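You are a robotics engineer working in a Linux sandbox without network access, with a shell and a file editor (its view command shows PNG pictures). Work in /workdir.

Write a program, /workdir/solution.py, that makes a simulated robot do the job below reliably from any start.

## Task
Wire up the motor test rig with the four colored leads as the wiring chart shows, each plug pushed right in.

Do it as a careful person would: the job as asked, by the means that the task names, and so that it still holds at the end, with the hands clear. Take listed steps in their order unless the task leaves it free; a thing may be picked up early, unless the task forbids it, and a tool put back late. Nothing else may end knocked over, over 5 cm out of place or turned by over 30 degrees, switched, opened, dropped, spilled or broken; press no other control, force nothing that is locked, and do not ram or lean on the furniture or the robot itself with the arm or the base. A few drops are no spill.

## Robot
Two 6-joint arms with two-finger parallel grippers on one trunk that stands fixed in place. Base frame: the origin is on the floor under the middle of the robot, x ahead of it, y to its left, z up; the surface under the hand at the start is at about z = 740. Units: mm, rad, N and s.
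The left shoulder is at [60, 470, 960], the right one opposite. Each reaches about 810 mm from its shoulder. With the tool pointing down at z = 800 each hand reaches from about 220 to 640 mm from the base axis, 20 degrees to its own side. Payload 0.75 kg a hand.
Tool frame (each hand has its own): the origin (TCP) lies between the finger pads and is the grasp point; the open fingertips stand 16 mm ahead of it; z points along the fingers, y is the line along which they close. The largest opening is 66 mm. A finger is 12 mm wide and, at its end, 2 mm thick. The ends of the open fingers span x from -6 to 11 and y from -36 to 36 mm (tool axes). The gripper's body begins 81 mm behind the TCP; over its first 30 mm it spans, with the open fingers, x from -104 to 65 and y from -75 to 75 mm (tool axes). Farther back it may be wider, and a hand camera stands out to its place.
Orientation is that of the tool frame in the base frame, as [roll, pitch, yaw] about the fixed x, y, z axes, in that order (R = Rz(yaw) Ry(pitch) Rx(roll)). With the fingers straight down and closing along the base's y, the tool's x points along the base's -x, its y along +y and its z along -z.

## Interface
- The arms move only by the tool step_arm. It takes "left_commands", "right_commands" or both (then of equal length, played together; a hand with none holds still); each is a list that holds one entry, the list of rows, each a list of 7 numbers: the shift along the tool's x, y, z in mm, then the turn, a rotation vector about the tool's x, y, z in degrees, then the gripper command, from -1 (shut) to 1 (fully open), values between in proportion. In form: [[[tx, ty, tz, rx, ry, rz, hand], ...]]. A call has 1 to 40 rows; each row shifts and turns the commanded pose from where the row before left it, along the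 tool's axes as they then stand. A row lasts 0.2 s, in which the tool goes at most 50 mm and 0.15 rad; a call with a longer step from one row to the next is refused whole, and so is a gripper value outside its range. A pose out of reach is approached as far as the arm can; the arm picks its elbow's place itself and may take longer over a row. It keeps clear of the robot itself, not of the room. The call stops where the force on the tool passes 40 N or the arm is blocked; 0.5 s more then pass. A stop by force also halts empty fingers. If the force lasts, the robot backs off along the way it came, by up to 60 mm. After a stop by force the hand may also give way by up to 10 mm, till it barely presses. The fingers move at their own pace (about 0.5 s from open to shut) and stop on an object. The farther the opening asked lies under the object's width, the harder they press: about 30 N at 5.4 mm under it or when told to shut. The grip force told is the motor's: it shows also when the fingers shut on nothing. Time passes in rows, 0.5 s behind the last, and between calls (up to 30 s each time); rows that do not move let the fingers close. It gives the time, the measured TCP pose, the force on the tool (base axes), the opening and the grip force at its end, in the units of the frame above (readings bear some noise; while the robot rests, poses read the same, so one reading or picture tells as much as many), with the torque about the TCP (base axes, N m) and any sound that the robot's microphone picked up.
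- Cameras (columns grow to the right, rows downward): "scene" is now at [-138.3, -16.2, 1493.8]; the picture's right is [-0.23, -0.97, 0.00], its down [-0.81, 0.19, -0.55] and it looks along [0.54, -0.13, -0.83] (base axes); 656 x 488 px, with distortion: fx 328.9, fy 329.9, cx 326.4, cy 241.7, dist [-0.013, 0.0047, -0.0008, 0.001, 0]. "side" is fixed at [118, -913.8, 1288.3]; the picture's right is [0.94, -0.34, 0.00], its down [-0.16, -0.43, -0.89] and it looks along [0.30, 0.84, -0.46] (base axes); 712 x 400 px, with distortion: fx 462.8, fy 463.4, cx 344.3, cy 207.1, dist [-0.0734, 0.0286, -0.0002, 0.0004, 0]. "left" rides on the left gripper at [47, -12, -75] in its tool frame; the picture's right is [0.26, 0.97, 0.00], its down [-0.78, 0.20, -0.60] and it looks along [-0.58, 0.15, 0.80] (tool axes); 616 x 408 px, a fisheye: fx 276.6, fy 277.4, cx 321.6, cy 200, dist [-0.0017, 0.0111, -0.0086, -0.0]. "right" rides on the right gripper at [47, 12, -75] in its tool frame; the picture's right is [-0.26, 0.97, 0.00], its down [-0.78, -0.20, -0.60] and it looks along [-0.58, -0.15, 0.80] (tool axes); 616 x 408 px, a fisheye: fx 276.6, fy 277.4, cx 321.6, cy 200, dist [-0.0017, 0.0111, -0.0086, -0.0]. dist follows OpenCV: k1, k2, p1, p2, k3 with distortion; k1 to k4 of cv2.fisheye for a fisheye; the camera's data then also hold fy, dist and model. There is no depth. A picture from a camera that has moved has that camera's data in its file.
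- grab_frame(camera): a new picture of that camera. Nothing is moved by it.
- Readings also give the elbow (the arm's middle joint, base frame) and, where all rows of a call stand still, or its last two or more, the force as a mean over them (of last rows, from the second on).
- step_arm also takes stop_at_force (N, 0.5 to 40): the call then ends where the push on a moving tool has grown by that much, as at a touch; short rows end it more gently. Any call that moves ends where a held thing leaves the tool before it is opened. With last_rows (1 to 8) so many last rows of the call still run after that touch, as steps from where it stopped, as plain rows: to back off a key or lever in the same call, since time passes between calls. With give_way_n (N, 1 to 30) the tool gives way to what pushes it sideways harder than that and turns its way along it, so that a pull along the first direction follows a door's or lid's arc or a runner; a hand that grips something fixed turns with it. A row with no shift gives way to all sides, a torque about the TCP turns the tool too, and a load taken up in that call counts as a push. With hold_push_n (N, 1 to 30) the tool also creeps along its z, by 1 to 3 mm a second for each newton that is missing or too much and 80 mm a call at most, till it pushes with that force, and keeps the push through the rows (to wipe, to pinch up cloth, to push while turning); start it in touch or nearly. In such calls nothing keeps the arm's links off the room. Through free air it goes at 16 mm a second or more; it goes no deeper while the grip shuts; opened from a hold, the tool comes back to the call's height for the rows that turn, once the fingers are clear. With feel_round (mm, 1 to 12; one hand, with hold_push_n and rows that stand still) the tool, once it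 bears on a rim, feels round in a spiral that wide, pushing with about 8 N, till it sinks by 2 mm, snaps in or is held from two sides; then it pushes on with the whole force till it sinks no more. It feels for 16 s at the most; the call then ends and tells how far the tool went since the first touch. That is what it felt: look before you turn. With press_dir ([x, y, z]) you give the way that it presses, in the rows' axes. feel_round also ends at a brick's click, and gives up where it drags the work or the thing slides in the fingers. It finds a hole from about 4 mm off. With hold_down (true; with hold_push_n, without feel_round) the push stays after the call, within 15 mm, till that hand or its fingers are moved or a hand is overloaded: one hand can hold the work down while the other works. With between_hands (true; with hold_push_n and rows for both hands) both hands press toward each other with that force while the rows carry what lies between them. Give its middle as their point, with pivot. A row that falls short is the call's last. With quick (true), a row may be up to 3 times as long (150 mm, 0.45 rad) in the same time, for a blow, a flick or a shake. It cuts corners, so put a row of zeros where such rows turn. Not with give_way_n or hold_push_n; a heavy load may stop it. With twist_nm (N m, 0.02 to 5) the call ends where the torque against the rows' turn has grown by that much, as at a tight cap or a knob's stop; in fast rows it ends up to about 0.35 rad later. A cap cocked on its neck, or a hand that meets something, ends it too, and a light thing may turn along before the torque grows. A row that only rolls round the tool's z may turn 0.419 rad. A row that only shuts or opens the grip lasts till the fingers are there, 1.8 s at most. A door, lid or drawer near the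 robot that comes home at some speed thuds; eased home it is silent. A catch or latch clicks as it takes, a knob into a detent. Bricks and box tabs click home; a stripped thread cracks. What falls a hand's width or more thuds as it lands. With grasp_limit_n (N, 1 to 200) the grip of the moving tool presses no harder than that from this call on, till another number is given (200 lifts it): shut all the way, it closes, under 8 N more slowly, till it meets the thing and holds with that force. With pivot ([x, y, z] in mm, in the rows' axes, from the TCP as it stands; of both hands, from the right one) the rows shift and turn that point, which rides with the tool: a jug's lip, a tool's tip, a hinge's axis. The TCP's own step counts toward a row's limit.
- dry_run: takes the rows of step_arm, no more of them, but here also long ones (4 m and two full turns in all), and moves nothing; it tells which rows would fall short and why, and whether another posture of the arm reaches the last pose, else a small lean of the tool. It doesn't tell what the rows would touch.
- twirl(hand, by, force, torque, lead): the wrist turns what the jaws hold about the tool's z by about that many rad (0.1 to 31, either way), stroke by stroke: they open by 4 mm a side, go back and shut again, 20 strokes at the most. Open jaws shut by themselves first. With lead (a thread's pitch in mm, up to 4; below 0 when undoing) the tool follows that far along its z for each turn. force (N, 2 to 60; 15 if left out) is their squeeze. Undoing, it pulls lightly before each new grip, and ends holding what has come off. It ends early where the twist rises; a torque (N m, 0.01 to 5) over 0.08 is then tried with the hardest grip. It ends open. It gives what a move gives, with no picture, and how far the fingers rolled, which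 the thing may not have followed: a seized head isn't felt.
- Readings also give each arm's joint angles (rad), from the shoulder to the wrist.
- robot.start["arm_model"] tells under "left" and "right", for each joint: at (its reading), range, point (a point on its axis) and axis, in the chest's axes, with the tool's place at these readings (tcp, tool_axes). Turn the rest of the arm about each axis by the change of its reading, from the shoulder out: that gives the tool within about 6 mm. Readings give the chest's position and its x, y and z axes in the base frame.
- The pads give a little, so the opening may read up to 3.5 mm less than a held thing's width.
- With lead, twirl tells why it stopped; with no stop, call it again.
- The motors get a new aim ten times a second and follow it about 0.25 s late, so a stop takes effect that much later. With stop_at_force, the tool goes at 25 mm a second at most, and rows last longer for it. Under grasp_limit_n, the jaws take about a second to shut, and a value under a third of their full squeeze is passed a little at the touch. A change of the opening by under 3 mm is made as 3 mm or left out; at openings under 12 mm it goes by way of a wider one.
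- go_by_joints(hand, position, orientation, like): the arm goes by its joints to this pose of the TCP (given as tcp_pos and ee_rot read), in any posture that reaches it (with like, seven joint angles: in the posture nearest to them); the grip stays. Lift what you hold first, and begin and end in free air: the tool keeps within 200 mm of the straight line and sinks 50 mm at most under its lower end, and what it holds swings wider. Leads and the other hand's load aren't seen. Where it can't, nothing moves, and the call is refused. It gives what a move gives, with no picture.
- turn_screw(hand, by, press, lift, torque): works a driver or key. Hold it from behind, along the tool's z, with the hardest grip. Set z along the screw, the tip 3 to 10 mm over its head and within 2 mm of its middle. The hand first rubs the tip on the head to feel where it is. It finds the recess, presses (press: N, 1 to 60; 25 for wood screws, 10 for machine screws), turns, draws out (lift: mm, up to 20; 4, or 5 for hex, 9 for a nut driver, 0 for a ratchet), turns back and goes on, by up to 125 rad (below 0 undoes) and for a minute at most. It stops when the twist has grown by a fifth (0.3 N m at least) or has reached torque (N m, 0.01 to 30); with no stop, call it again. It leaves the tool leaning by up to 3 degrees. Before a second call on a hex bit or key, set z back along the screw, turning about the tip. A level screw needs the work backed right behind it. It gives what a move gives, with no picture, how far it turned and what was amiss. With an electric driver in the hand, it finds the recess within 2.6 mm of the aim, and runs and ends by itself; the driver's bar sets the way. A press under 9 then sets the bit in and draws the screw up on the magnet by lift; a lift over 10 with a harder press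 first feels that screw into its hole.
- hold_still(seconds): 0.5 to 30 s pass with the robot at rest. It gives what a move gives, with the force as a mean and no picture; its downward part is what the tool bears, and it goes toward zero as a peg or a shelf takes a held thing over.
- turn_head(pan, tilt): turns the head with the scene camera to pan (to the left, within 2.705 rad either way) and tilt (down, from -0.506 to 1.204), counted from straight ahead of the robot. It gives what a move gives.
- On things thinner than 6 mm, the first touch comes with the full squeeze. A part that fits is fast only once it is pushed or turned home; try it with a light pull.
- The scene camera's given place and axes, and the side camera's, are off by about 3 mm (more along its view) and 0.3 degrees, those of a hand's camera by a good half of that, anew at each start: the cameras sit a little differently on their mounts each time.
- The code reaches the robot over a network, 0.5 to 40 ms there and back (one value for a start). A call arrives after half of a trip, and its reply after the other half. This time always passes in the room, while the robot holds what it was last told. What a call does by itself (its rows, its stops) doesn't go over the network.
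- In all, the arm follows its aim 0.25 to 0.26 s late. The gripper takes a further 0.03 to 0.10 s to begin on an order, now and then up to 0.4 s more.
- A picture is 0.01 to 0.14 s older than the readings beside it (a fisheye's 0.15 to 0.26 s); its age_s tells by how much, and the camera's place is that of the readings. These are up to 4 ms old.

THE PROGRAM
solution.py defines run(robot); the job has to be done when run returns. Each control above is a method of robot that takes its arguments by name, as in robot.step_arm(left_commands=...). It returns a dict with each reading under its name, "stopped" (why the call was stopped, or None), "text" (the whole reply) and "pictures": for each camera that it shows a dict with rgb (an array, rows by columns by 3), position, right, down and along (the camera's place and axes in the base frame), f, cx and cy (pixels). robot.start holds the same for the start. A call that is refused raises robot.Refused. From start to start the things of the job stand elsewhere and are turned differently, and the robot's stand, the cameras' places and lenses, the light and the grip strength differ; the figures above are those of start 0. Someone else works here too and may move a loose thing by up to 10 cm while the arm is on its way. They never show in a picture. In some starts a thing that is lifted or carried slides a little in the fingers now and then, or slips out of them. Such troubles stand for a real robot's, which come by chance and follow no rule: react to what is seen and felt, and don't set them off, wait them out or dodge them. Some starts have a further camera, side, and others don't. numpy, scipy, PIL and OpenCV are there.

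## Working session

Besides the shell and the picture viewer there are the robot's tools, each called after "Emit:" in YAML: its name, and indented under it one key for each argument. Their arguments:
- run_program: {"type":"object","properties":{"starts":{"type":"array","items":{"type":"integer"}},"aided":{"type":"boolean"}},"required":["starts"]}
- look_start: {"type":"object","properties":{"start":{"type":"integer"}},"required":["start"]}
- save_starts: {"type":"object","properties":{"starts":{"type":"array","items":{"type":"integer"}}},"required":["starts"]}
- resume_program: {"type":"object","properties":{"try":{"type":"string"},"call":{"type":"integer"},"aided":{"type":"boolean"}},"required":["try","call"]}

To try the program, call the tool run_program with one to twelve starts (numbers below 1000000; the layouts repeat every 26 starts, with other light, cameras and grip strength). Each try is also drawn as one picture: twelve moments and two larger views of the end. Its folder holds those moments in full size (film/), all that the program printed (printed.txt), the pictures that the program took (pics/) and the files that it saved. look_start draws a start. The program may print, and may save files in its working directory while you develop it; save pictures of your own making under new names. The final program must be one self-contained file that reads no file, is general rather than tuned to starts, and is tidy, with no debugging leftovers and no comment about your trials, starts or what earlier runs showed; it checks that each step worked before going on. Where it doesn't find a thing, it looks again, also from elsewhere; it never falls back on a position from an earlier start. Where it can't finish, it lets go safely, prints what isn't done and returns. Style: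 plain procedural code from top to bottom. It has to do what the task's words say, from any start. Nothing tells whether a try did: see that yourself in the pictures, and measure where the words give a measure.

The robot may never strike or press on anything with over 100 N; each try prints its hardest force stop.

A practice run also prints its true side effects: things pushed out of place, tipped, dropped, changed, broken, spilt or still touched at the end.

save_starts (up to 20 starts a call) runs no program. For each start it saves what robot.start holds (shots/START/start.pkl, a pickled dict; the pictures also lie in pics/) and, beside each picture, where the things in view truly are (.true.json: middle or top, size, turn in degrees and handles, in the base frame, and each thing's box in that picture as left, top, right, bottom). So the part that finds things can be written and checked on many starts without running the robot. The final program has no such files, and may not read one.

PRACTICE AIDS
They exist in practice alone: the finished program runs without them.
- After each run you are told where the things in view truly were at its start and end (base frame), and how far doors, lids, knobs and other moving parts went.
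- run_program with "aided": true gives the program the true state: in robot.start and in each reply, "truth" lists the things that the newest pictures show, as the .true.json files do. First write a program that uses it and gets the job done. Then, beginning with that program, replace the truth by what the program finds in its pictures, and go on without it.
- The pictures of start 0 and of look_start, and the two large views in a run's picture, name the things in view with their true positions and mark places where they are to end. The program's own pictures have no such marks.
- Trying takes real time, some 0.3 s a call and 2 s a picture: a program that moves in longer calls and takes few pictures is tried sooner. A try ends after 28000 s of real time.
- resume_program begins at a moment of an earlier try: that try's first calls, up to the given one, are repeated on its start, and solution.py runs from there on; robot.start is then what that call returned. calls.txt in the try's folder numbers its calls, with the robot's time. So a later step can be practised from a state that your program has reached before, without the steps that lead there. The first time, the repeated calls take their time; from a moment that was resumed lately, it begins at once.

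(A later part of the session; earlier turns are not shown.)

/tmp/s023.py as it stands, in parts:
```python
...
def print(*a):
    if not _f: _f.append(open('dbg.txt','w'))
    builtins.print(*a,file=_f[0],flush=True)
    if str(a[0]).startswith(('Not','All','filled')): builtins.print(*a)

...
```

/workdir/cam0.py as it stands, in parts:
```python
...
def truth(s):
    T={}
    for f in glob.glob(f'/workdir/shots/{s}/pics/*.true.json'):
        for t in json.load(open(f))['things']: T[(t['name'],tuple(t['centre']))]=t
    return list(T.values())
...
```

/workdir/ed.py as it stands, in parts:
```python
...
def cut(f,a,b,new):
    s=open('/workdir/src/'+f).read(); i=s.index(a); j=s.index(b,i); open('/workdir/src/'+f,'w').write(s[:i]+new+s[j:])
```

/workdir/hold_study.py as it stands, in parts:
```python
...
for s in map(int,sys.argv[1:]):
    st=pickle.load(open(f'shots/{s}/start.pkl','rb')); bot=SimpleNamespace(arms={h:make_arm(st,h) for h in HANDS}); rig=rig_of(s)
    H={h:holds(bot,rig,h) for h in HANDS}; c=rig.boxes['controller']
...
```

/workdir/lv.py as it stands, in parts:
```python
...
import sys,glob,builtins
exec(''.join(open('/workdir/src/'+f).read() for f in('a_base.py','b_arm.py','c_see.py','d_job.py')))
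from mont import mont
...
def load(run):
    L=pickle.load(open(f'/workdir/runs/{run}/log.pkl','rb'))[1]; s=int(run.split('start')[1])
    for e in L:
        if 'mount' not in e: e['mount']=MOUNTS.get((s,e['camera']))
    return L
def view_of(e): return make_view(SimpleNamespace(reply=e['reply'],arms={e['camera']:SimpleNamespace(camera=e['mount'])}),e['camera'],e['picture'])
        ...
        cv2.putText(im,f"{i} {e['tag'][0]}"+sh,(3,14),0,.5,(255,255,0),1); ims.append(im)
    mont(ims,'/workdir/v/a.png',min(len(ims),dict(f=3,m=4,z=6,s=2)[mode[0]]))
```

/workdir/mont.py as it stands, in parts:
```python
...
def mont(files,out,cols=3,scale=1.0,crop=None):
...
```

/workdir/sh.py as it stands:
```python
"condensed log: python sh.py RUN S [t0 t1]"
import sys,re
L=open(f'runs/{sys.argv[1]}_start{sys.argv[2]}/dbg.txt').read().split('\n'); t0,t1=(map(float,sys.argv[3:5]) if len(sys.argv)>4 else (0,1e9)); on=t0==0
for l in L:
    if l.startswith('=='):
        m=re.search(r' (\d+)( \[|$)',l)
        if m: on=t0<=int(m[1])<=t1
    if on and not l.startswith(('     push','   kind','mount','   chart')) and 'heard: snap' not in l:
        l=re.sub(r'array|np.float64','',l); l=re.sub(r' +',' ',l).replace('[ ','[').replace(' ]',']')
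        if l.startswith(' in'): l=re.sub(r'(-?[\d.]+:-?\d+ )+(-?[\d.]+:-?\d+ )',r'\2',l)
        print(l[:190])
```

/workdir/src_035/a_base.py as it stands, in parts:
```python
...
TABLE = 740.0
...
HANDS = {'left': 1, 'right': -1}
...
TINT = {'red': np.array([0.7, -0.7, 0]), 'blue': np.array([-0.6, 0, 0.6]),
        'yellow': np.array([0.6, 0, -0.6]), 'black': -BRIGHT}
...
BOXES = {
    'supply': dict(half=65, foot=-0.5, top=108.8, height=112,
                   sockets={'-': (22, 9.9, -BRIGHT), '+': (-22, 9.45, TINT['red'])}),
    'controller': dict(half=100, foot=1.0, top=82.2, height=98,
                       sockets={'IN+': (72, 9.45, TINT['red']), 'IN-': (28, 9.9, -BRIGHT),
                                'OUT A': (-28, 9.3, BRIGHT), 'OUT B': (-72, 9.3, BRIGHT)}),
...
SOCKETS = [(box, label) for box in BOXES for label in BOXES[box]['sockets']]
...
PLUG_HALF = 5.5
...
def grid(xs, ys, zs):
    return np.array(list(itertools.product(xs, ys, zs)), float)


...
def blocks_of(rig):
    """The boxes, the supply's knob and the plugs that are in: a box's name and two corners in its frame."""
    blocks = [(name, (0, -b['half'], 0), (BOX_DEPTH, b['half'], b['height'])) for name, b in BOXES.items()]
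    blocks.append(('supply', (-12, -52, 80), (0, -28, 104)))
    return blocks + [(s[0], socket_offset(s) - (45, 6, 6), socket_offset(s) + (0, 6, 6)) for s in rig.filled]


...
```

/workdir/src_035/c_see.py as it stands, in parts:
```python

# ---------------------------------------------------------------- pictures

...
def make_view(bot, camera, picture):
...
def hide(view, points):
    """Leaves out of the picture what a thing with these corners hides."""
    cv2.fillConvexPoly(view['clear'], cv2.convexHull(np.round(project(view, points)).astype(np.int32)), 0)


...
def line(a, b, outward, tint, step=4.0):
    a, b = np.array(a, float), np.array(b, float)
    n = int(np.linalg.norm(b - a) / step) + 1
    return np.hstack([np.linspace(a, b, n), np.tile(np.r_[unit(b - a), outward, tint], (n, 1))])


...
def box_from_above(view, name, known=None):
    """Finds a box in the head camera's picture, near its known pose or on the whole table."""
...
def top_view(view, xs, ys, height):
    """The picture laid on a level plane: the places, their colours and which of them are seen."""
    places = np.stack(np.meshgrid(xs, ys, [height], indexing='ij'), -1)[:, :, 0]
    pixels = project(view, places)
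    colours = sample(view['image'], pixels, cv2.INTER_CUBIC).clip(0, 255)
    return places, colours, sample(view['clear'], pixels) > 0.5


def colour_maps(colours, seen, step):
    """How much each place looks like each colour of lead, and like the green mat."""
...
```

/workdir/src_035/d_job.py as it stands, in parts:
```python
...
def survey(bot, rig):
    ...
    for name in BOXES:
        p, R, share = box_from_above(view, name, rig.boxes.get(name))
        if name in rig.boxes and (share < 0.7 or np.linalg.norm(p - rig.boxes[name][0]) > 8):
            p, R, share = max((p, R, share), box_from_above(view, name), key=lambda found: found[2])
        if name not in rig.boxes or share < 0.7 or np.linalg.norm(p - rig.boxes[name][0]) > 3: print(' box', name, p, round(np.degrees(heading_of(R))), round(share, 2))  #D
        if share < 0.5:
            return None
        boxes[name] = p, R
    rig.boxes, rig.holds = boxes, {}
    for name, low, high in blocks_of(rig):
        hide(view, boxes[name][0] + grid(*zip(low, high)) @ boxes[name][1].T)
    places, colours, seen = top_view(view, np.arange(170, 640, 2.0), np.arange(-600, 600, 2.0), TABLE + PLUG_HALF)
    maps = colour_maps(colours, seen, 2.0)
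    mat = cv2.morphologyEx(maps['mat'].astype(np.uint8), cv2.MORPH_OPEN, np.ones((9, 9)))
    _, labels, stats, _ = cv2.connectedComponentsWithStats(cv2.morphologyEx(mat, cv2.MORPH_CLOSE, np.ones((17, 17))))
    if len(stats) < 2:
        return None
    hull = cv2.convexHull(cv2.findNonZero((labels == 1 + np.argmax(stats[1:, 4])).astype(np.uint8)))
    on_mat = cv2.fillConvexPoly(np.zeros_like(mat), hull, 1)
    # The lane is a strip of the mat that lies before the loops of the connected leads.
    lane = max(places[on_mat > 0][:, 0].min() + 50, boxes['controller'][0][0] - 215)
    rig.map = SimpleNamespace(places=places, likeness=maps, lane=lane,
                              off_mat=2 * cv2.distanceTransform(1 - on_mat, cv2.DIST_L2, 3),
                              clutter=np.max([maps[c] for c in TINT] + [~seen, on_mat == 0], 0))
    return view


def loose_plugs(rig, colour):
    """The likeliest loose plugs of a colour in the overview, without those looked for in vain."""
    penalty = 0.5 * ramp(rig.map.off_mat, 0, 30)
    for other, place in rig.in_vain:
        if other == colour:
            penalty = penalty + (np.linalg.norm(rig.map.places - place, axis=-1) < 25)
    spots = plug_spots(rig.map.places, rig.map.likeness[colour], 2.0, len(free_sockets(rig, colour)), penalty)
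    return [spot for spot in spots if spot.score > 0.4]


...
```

View /workdir/v/a12.png

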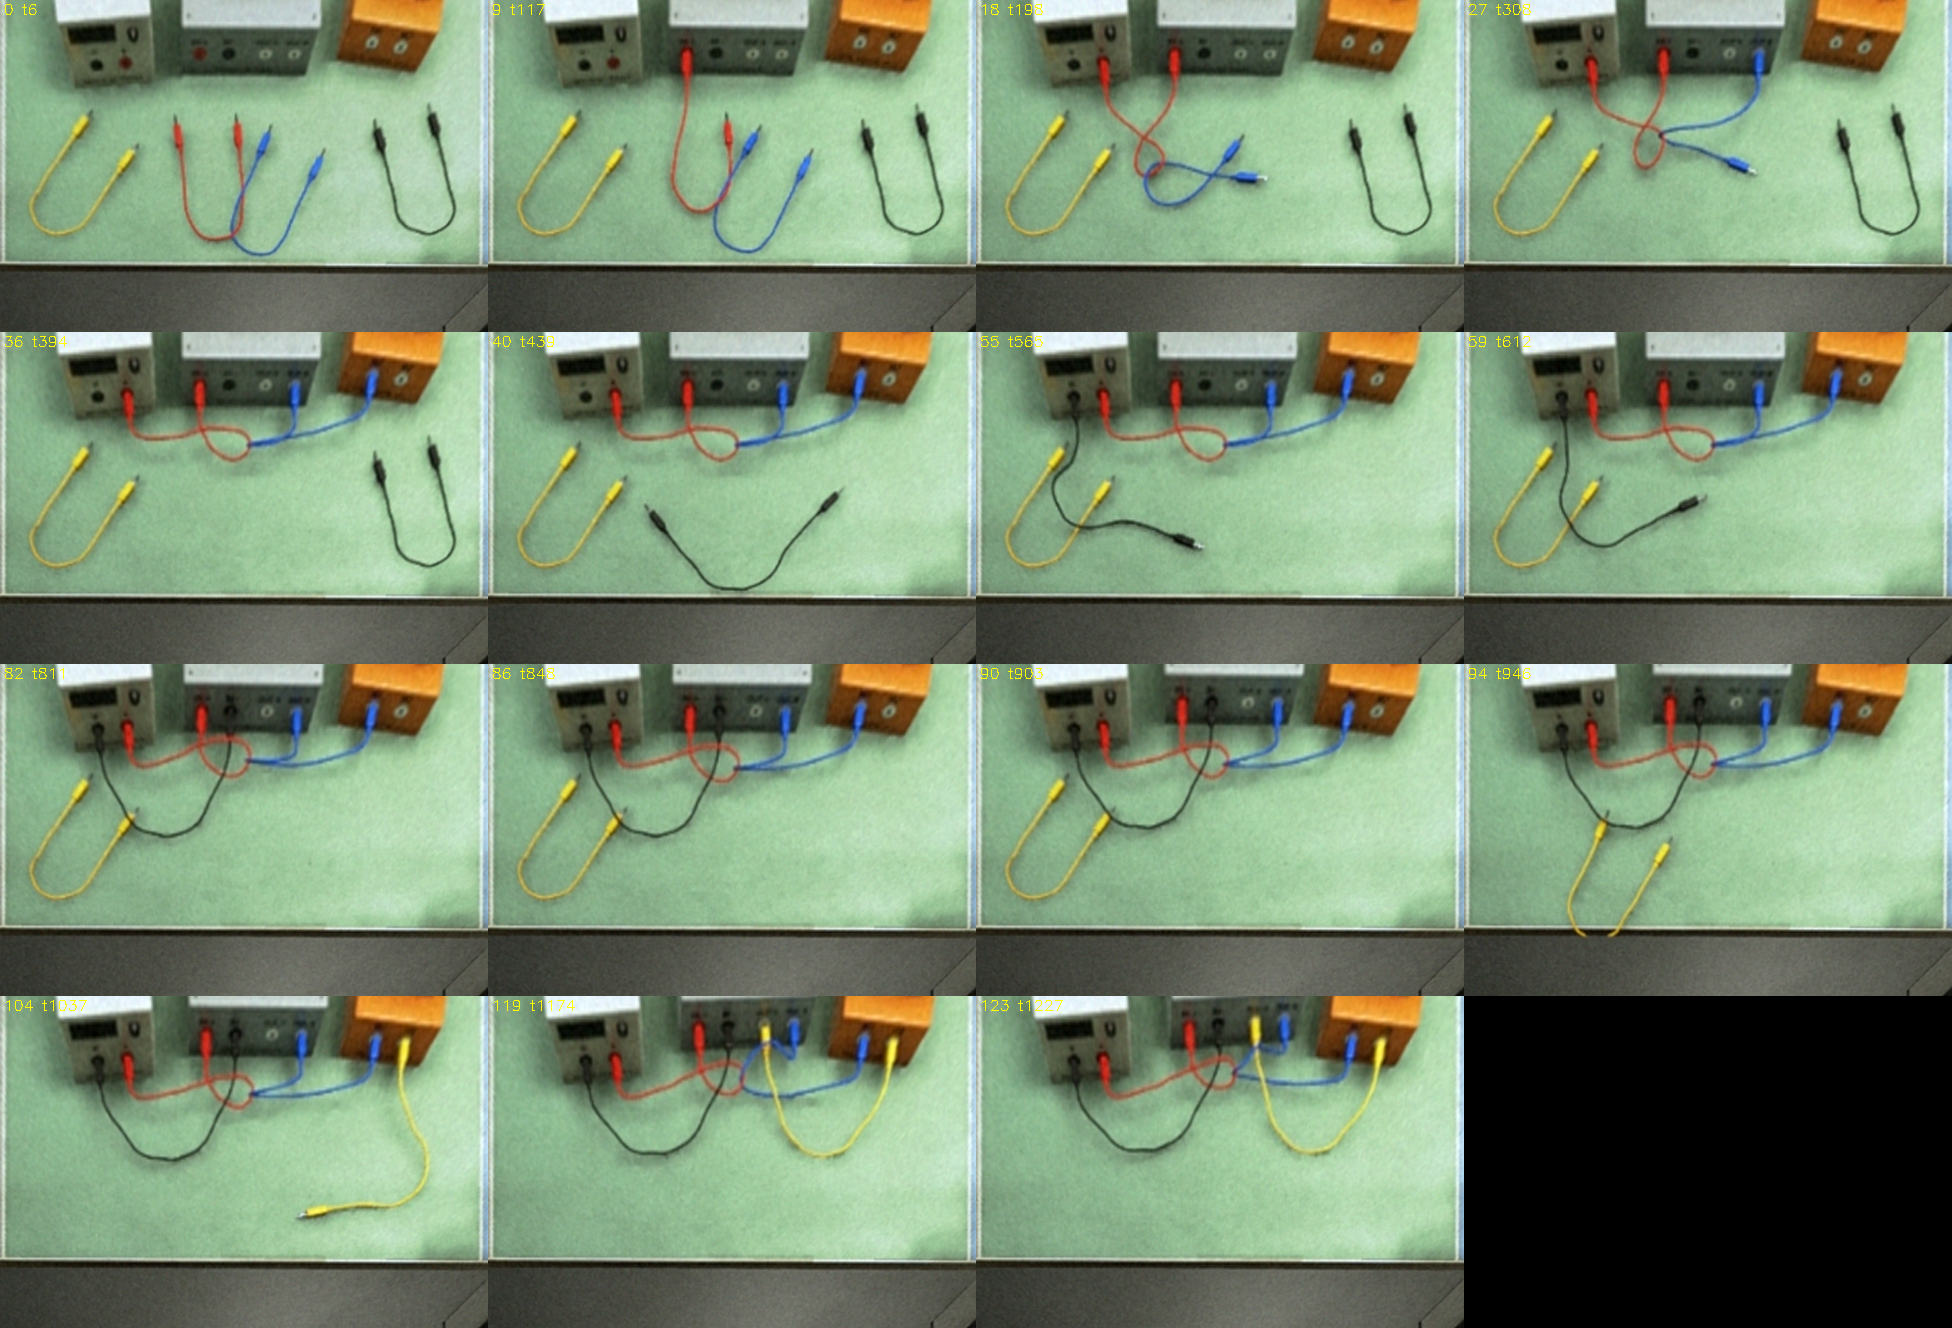

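View /workdir/v/a0.png

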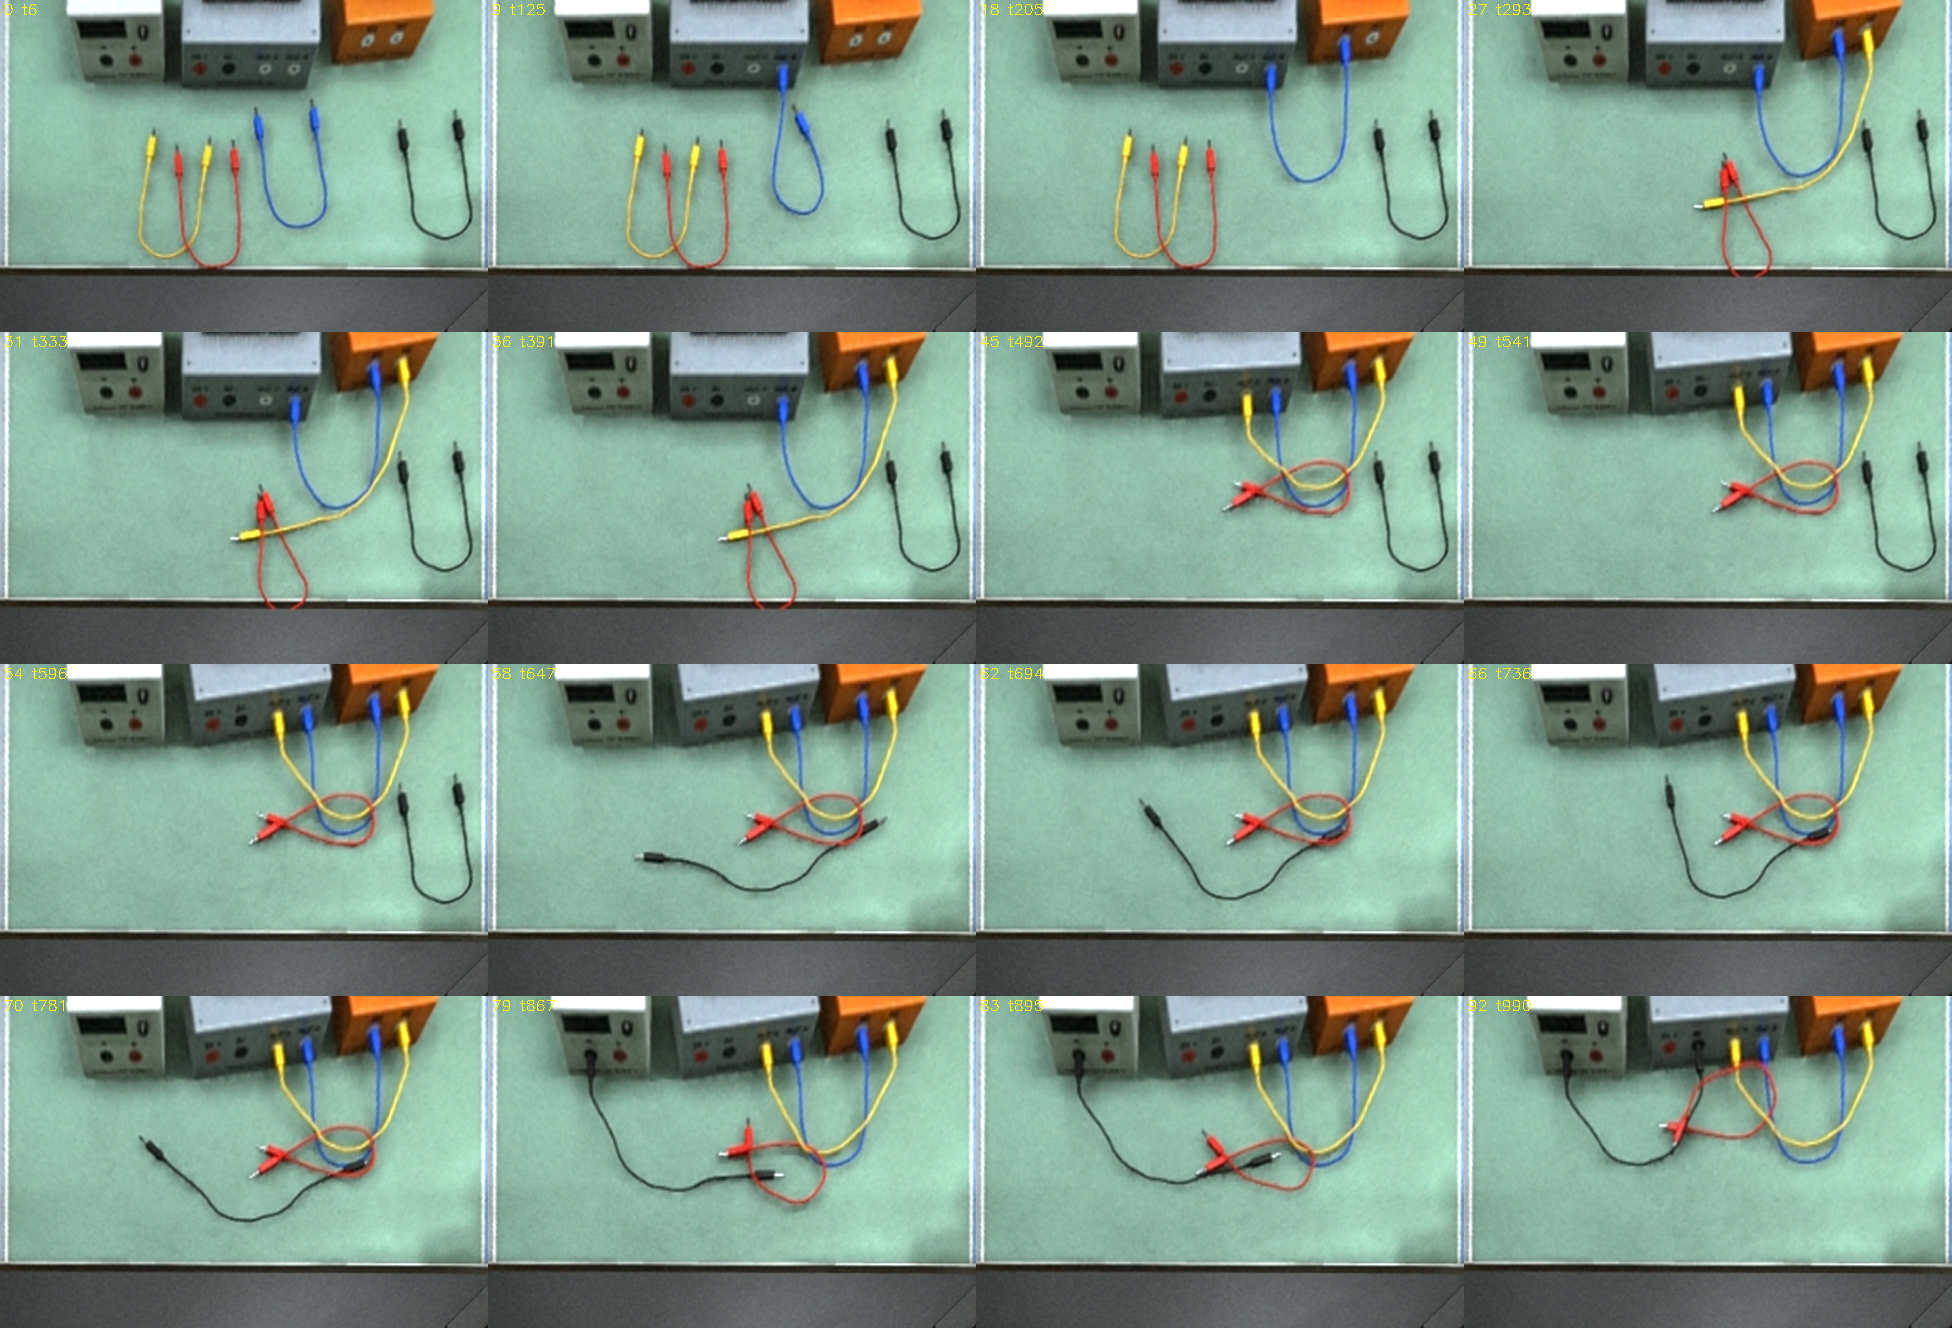

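```bash
cd /workdir; python sh.py 035 0 | grep -v '^ path' | cut -c1-150 | grep -E '^(==|RESULT| plan| !)' | head -70
```

```text
== blue 6 [(([458., -116.]), 10, 1.16), (([472., -204.]), 10, 1.12)]
 plan right [458. -116. 745.5] 10 tilt 0.45 False OUT B 0 2.8
RESULT in OUT B
== blue 125 [(([466., -204.]), 20, 1.18)]
 plan right [466. -204. 745.5] 20 tilt 0.35 False M1 0 1.5
RESULT in M1
== yellow 205 [(([412., -34.]), -10, 1.2), (([428., 54.]), -10, 1.17)]
 plan right [412. -34. 745.5] -10 tilt 0.35 False M2 0 1.6
RESULT doubt M2
== inspect ('motor', 'M2') 293
RESULT in M2
== red 333 [(([388., -130.]), 20, 0.99), (([364., -120.]), -180, 0.98)]
 plan right [364. -120. 745.5] -180 tilt 0.25 False IN+ (([390. , 0. , 745.5]), 0) 5.7
 plan right [375.2 -124.4 745.5] -154 tilt 0 False IN+ (([370. , -20. , 745.5]), 0) 6.8
RESULT not taken
== yellow 391 [(([336., -104.]), 100, 1.12)]
 plan right [336. -104. 745.5] 100 tilt 0.45 False OUT A 0 3.5
RESULT doubt OUT A
== inspect ('controller', 'OUT A') 492
RESULT doubt OUT A
== inspect ('controller', 'OUT A') 541
RESULT in OUT A
== black 596 [(([438., -346.]), 10, 1.27), (([454., -434.]), 10, 1.24)]
 plan right [454. -434. 745.5] 10 tilt 0.12 False - (([350. , 20. , 745.5]), 30) 4.5
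RESULT relay
== black 647 [(([350., 32.]), 80, 1.21), (([400., -314.]), -50, 0.83)]
 plan right [350. 32. 745.5] 80 tilt 0.25 False - (([410. , 0. , 745.5]), 0) 4.4
RESULT relay
== black 694 [(([416., 16.]), 40, 1.2), (([364., -232.]), -60, 0.67)]
 plan right [416. 16. 745.5] 40 tilt 0.25 False - (([430. , -40. , 745.5]), -30) 4.9
RESULT relay
== black 736 [(([450., -32.]), 10, 1.13), (([390., -272.]), -70, 0.95)]
 plan right [450. -32. 745.5] 10 tilt 0.4 False - (([410. , 40. , 745.5]), 30) 4.7
RESULT relay
== black 781 [(([412., 52.]), 50, 1.18), (([390., -272.]), -80, 0.94)]
 plan left [412. 52. 745.5] 50 tilt 0.35 False - -0.15 3.1
RESULT in -
== black 867 [(([372., -146.]), -90, 0.87)]
 plan right [372. -146. 745.5] -90 tilt 0.45 False IN- 0 3.6
RESULT not taken
== black 895 [(([398., -160.]), -70, 1.15)]
 plan right [398. -160. 745.5] -70 tilt 0.45 False IN- 0 3.5
 ! right 922 ['heard: thud']
RESULT doubt IN-
== inspect ('controller', 'IN-') 990
RESULT doubt IN-
== inspect ('controller', 'IN-') 1033
== red 1043 [(([446., -46.]), 160, 1.04), (([450., -36.]), 80, 0.8)]
 plan right [450. -36. 745.5] 80 tilt 0.25 False + (([350. , -80. , 745.5]), -90) 5.4
RESULT not taken
```

```bash
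cd /workdir; ls shots | tr '\n' ' '; cat mont.py; cat > all0.py <<'E'
from lv import *
import cam0
ims=[]
for s in range(26):
    st=pickle.load(open(f'shots/{s}/start.pkl','rb')); v=make_view(SimpleNamespace(reply=st,arms={}),'scene',st['pictures']['scene'])
    places,col,seen=top_view(v,np.arange(620,180,-2.6),np.arange(500,-500,-2.6),745.5)
    im=np.ascontiguousarray(np.clip(col*min(2.2,190/np.percentile(col,85)),0,255).astype(np.uint8)); cv2.putText(im,f"{s}",(3,14),0,.5,(255,255,0),1)
    cv2.line(im,(192,150),(192,170),(255,0,255),1); ims.append(im)
mont(ims,'/workdir/v/a.png',5)
E
python all0.py
```

```text
0 1 10 11 12 13 14 15 16 17 18 19 2 20 21 22 23 24 25 3 4 5 6 7 8 9 import sys
from PIL import Image, ImageDraw
def mont(files,out,cols=3,scale=1.0,crop=None):
    ims=[]
    for f in files:
        im=Image.open(f).convert('RGB') if isinstance(f,str) else Image.fromarray(f)
        if crop: im=im.crop(crop)
        im=im.resize((int(im.width*scale),int(im.height*scale)),Image.LANCZOS)
        if isinstance(f,str): ImageDraw.Draw(im).text((3,3),f.split('/')[-1][:-4],fill=(255,0,255))
        ims.append(im)
    w=max(i.width for i in ims);h=max(i.height for i in ims)
    W=Image.new('RGB',(w*cols,h*((len(ims)+cols-1)//cols)))
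    for k,i in enumerate(ims): W.paste(i,((k%cols)*w,(k//cols)*h))
    W.save(out)
if __name__=='__main__':
    mont(sys.argv[4:],sys.argv[1],int(sys.argv[2]),float(sys.argv[3]))
```

View /workdir/v/a.png

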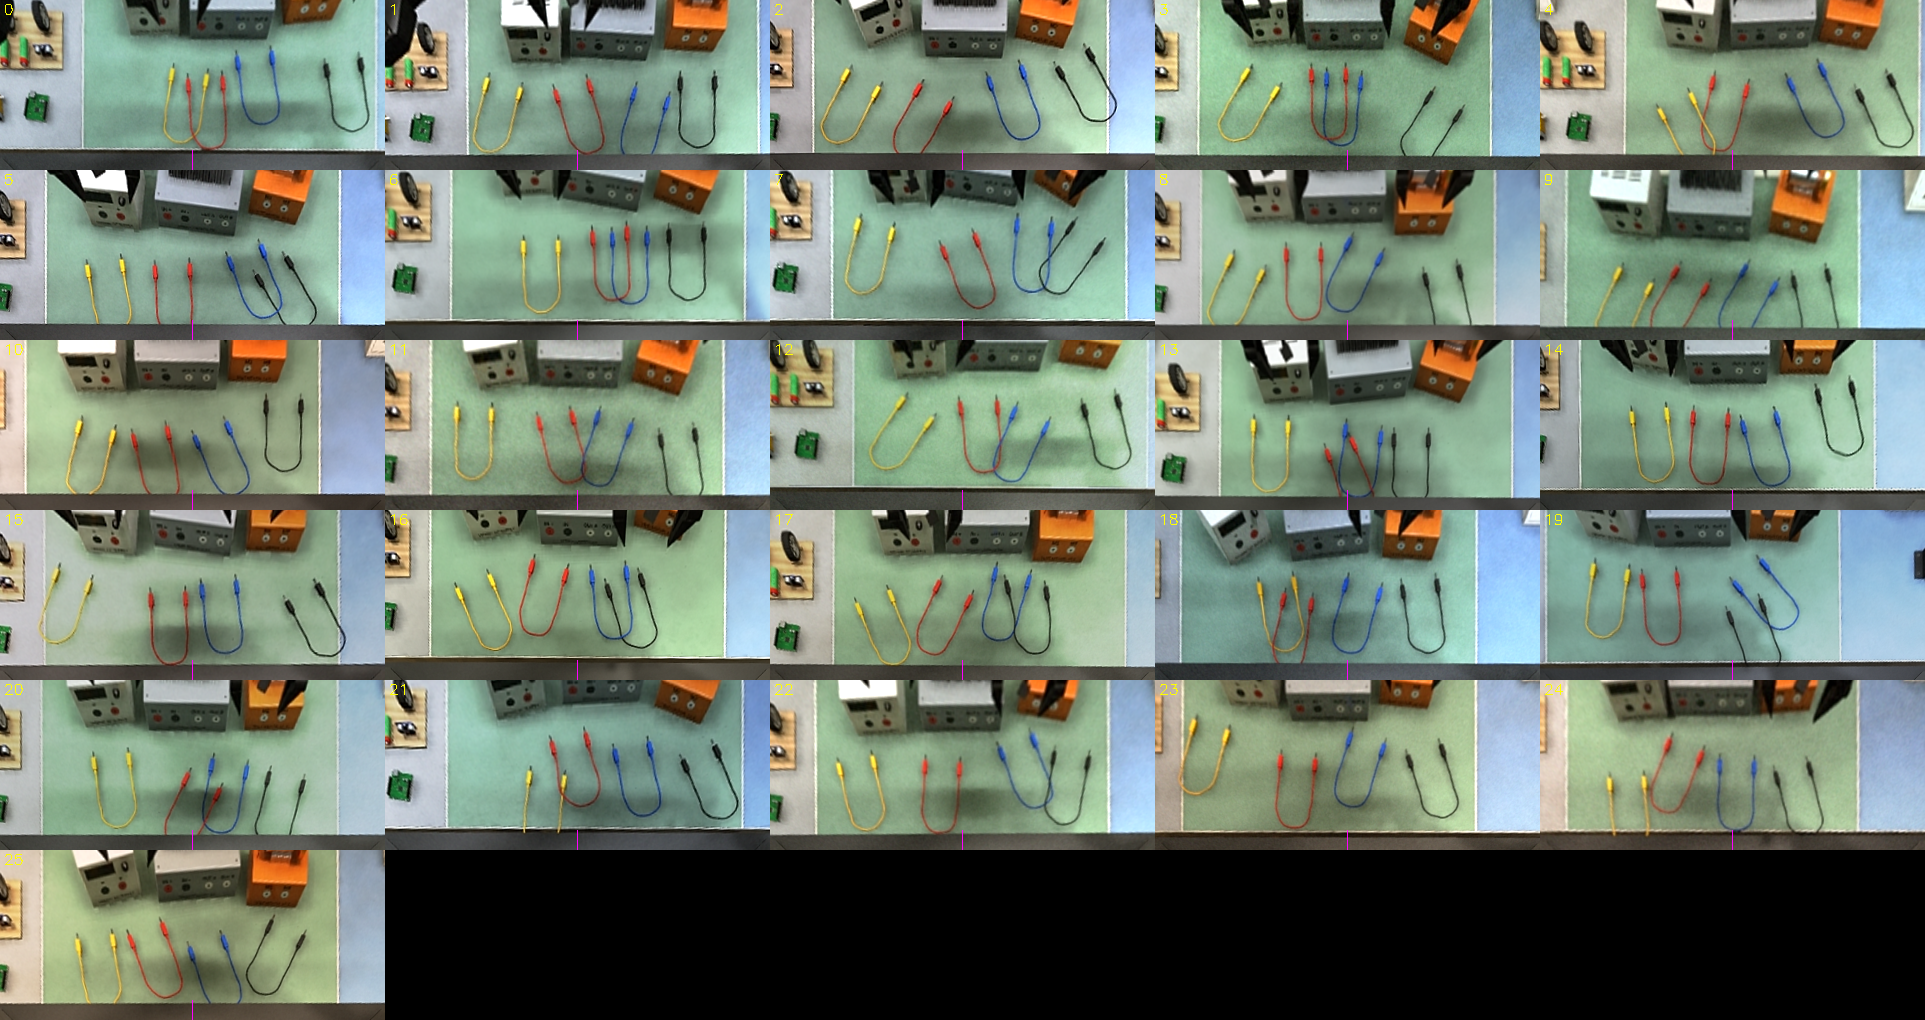

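```bash
cd /workdir; cat > cross0.py <<'E'
from lv import *
import cam0
ims=[]
X={0:(270,-10),3:(300,30),4:(310,60),5:(265,-195),6:(280,-90),7:(320,-230),11:(290,-15),12:(280,-90),13:(330,-20),16:(300,-110),17:(300,-140),18:(300,180),19:(330,-100),20:(290,-40),21:(320,40),22:(300,-220)}
for s,(x,y) in X.items():
    st=pickle.load(open(f'shots/{s}/start.pkl','rb')); best=None
    for cam in HANDS:
        v=make_view(SimpleNamespace(reply=st,arms={cam:SimpleNamespace(camera=None)}),cam,st['pictures'][cam])
        d=np.linalg.norm(v['p']-[x,y,745])
        if best is None or d<best[0]: best=d,v
    places,col,seen=top_view(best[1],np.arange(x+90,x-70,-.5),np.arange(y+80,y-80,-.5),743)
    im=np.ascontiguousarray(np.clip(col*min(2.2,190/np.percentile(col,85)),0,255).astype(np.uint8)); cv2.putText(im,f"{s} "+' '.join('%s%d'%(t['name'][:3],t['centre'][2]-740) for t in cam0.truth(s) if 'lead' in t['name']),(3,14),0,.5,(255,255,0),1)
    ims.append(im)
mont(ims,'/workdir/v/a.png',6)
E
python cross0.py
```

```text
(no output)
```

View /workdir/v/a.png

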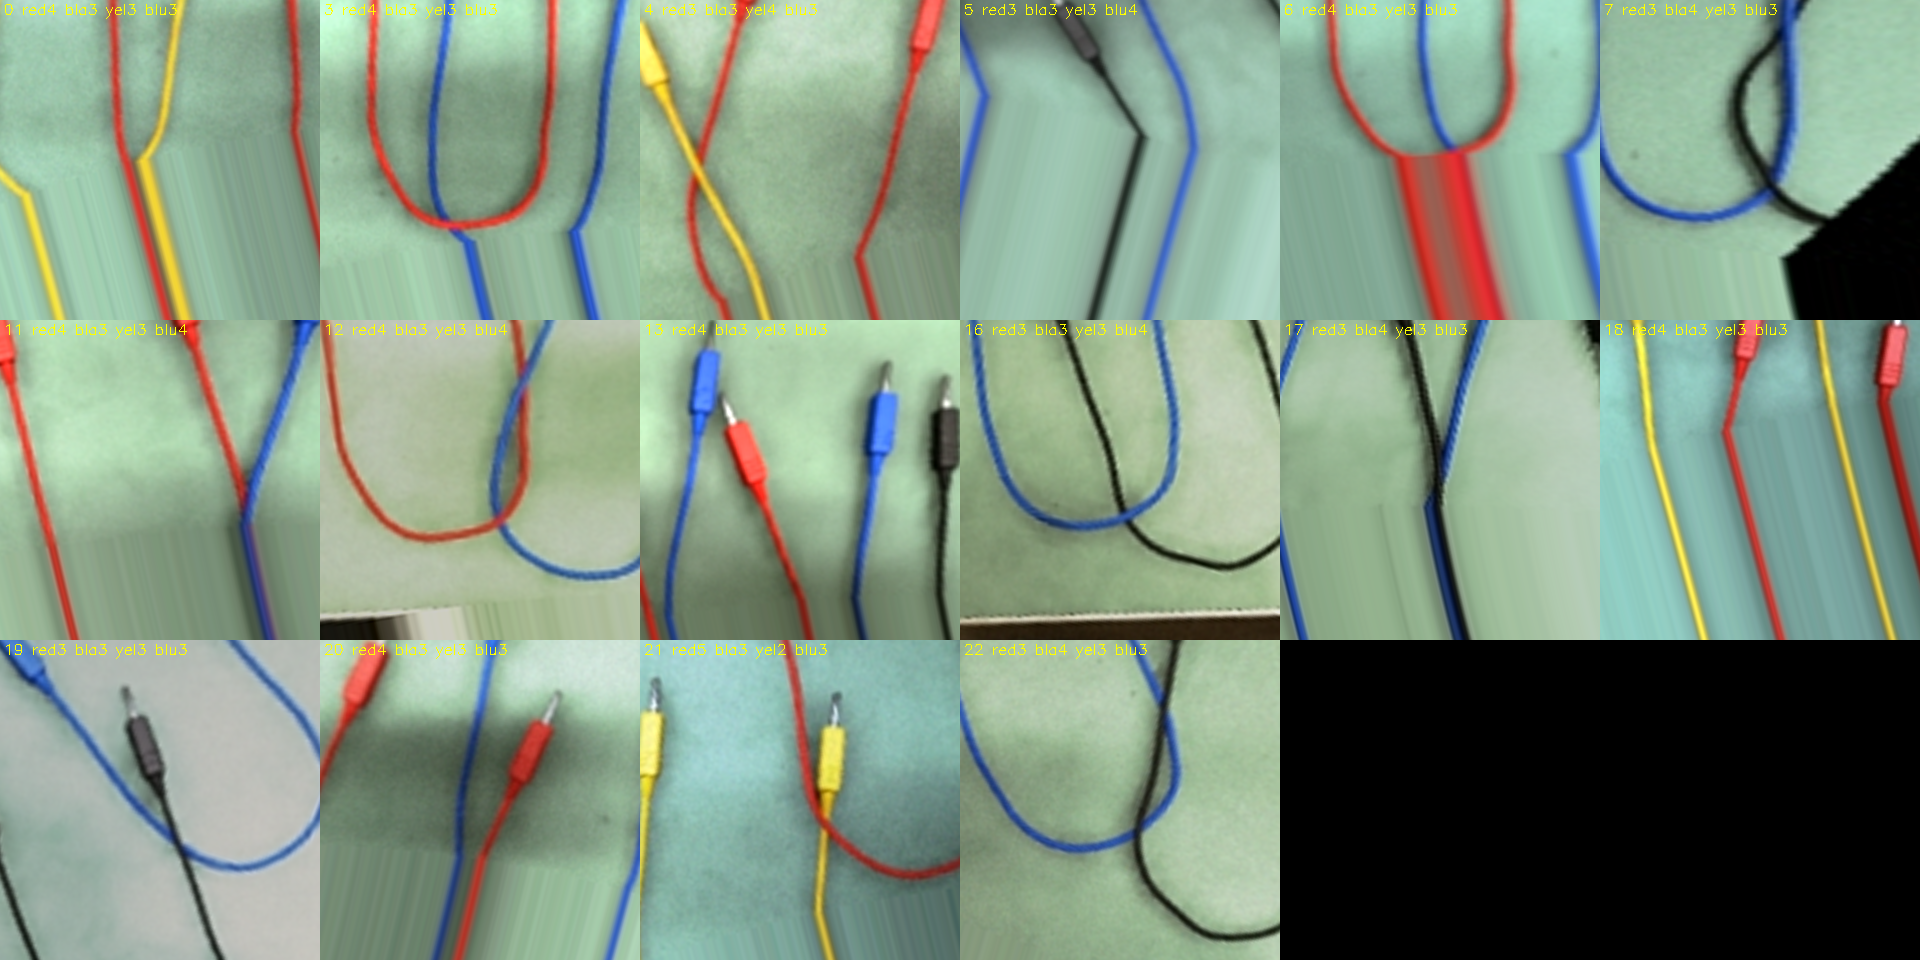

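```bash
cd /workdir
cat pick.py; cat fails.py; cat ed.py; grep -c . runs/035_start*/dbg.txt; grep -h -B3 -A3 'heard: pop' runs/035_start*/dbg.txt | cut -c1-160 | head -40; grep -h 'grip ' runs/035_start*/dbg.txt | awk '{print $2}' | sort -n | uniq -c | tr '\n' ' '
```

```text
from lv import *
from aim import true_error
ims=[]; mode=sys.argv[1]
for a in sys.argv[3:]:
    s,i=a.split('/'); e=load(f'{sys.argv[2]}_start{s}')[int(i)]
    v,o=redo(e); print(a,e['tag'][:3] if e['tag'][0]!='box' else e['tag'][:2], true_error(e) if e['tag'][0]=='socket' else '')
    im=draw(v,2,(200,60,440,330),mode[-1]!='n') if mode[0]=='m' else draw(v,1,None,mode[-1]!='n'); cv2.putText(im,a,(3,14),0,.5,(255,255,0),1); ims.append(im)
mont(ims,'/workdir/v/a.png',4 if mode[0]=='m' else 3)
from lv import *
from aim import true_error
ims=[]
for f in sorted(glob.glob(f'runs/{sys.argv[1]}*/log.pkl')):
    L=load(f[5:-8])
    for i,e in enumerate(L):
        if e['tag'][0]!='socket': continue
        v,o=redo(e)
        if o[1][2]<0.65 or o[0][1]<0.45:
            te=true_error(e)
            print(f[5:-8],i,e['tag'][1],e['tag'][2],e['tag'][6],'%.2f %.2f'%(o[0][1],o[1][2]),te)
            im=draw(v,2,(200,20,440,240),len(sys.argv)<3); cv2.putText(im,f"{f[14:-8]}/{i} %.2f"%o[1][2],(3,14),0,.5,(255,255,0),1); ims.append(im)
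mont(ims,'/workdir/v/a.png',4)
def sub(f,a,b):
    s=open('/workdir/src/'+f).read(); assert s.count(a)==1,(f,a,s.count(a)); open('/workdir/src/'+f,'w').write(s.replace(a,b))
def cut(f,a,b,new):
    s=open('/workdir/src/'+f).read(); i=s.index(a); j=s.index(b,i); open('/workdir/src/'+f,'w').write(s[:i]+new+s[j:])
runs/035_start0/dbg.txt:303
runs/035_start1/dbg.txt:342
runs/035_start12/dbg.txt:364
runs/035_start15/dbg.txt:304
runs/035_start19/dbg.txt:419
runs/035_start21/dbg.txt:416
runs/035_start23/dbg.txt:336
runs/035_start3/dbg.txt:258
runs/035_start4/dbg.txt:284
runs/035_start6/dbg.txt:215
runs/035_start7/dbg.txt:465
runs/035_start9/dbg.txt:338
      2 0.0       1 1.8       5 9.6      11 9.8      87 9.9      21 10.0       3 10.1       5 10.2       1 11.0       1 11.7 
```

```bash
cd /workdir; python - <<'E'
from ed import *
cut('d_job.py',"    rig.boxes, rig.holds = boxes, {}\n","def loose_plugs",'''    rig.boxes, rig.holds = boxes, {}
    rig.map = map_table(view, rig)
    return view if rig.map else None


def map_table(view, rig):
    """The table before the boxes as the head camera sees it; None if the mat isn't found."""
    for name, low, high in blocks_of(rig):
        hide(view, rig.boxes[name][0] + grid(*zip(low, high)) @ rig.boxes[name][1].T)
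    places, colours, seen = top_view(view, np.arange(170, 640, 2.0), np.arange(-600, 600, 2.0), TABLE + PLUG_HALF)
    for name, (p, R) in rig.boxes.items():
        local = (places - p) @ R
        seen &= (local[..., 0] < 0) | (np.abs(local[..., 1]) > BOXES[name]['half'] + 35)
    maps = colour_maps(colours, seen, 2.0)
    mat = cv2.morphologyEx(maps.pop('mat').astype(np.uint8), cv2.MORPH_OPEN, np.ones((9, 9)))
    _, labels, stats, _ = cv2.connectedComponentsWithStats(cv2.morphologyEx(mat, cv2.MORPH_CLOSE, np.ones((17, 17))))
    if len(stats) < 2:
        return None
    hull = cv2.convexHull(cv2.findNonZero((labels == 1 + np.argmax(stats[1:, 4])).astype(np.uint8)))
    on_mat = cv2.fillConvexPoly(np.zeros_like(mat), hull, 1)
    # The lane is a strip of the mat that lies before the loops of the connected leads.
    lane = max(places[on_mat > 0][:, 0].min() + 50, rig.boxes['controller'][0][0] - 215)
    return SimpleNamespace(places=places, likeness=maps, lane=lane, eye=view['p'],
                           off_mat=2 * cv2.distanceTransform(1 - on_mat, cv2.DIST_L2, 3),
                           clutter=np.max([*maps.values(), ~seen, on_mat == 0], 0))


''')
E
cat > mp.py <<'E'
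from lv import *
import lv
_p=print
W={'red':[SOCKETS[1],SOCKETS[2]],'black':[SOCKETS[0],SOCKETS[3]],'yellow':[SOCKETS[4],SOCKETS[7]],'blue':[SOCKETS[5],SOCKETS[6]]}
def rig_at(e):
    v=view_of(e); rig=SimpleNamespace(boxes={n:box_from_above(v,n,e['tag'][1].get(n))[:2] for n in BOXES},filled=list(e['tag'][2]),wiring=W,in_vain=[],mishaps=[],holds={},relayed=None,failures=dict.fromkeys(TINT,0))
    rig.map=map_table(v,rig); rig.view=v; return rig
def paint(rig):
    L=rig.map.likeness; im=np.full(L['red'].shape+(3,),40.)
    for c,k in dict(red=(255,0,0),blue=(0,90,255),yellow=(255,230,0),black=(255,255,255)).items(): im+=L[c][...,None]*k
    im[rig.map.off_mat>0]+=(0,30,0)
    return np.ascontiguousarray(im.clip(0,255).astype(np.uint8)[::-1,::-1])
if __name__=='__main__':
    ims=[]
    for a in sys.argv[2:]:
        s,i=a.split('/'); rig=rig_at(load(f'{sys.argv[1]}_start{s}')[int(i)]); im=paint(rig); cv2.putText(im,a,(3,14),0,.5,(0,255,0),1); ims.append(im)
    mont(ims,'/workdir/v/a.png',3)
E
python - <<'E'
from lv import *
for s in (1,3,4,6,7,9,15,19,21,23): print(s,[i for i,e in enumerate(load(f'035_start{s}')) if e['tag'][0]=='survey'])
E
```

```text
1 [0, 9, 28, 37, 46, 55, 59, 63, 73, 83, 87, 98, 104, 123, 129, 134, 135, 136]
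3 [0, 9, 13, 17, 28, 39, 58, 62, 71, 75, 79, 81, 82, 86, 90]
4 [0, 9, 13, 22, 31, 35, 39, 43, 47, 51, 62, 66, 70, 80, 84, 85, 94, 97]
6 [0, 10, 15, 25, 29, 33, 37, 47, 51, 55, 59, 69, 72]
7 [0, 9, 18, 22, 28, 38, 48, 52, 62, 72, 76, 80, 84, 97, 116, 125, 129, 133, 137, 141, 145, 149, 167]
9 [0, 9, 18, 28, 37, 41, 45, 54, 75, 91, 95, 99, 103, 112, 116, 125]
15 [0, 10, 20, 36, 46, 50, 66, 82, 87, 88, 92, 102, 111, 115, 116, 117]
19 [0, 9, 22, 31, 41, 45, 49, 58, 67, 71, 75, 79, 83, 87, 91, 95, 99, 103, 107, 111, 115, 119, 123, 127, 131, 135, 139, 143, 147, 151, 155, 159, 163, 167, 171, 175, 179, 183, 187, 191]
21 [0, 4, 13, 22, 31, 40, 44, 48, 57, 61, 65, 80, 85, 89, 98, 102, 106, 110, 120, 121, 122, 123, 124, 125, 126, 127, 128, 129, 130, 131, 132, 133, 134, 135, 136, 137, 138, 139, 140, 141]
23 [0, 9, 18, 22, 32, 41, 45, 55, 64, 68, 72, 77, 89, 103, 107, 116, 120]
```

```bash
cd /workdir; python mp.py 035 0/27 0/79 3/13 3/62 4/35 4/66 6/29 6/55 7/76 7/133 9/91 15/88 19/41 21/57 21/102 23/68 1/59 12/86
```

```text
(no output)
```

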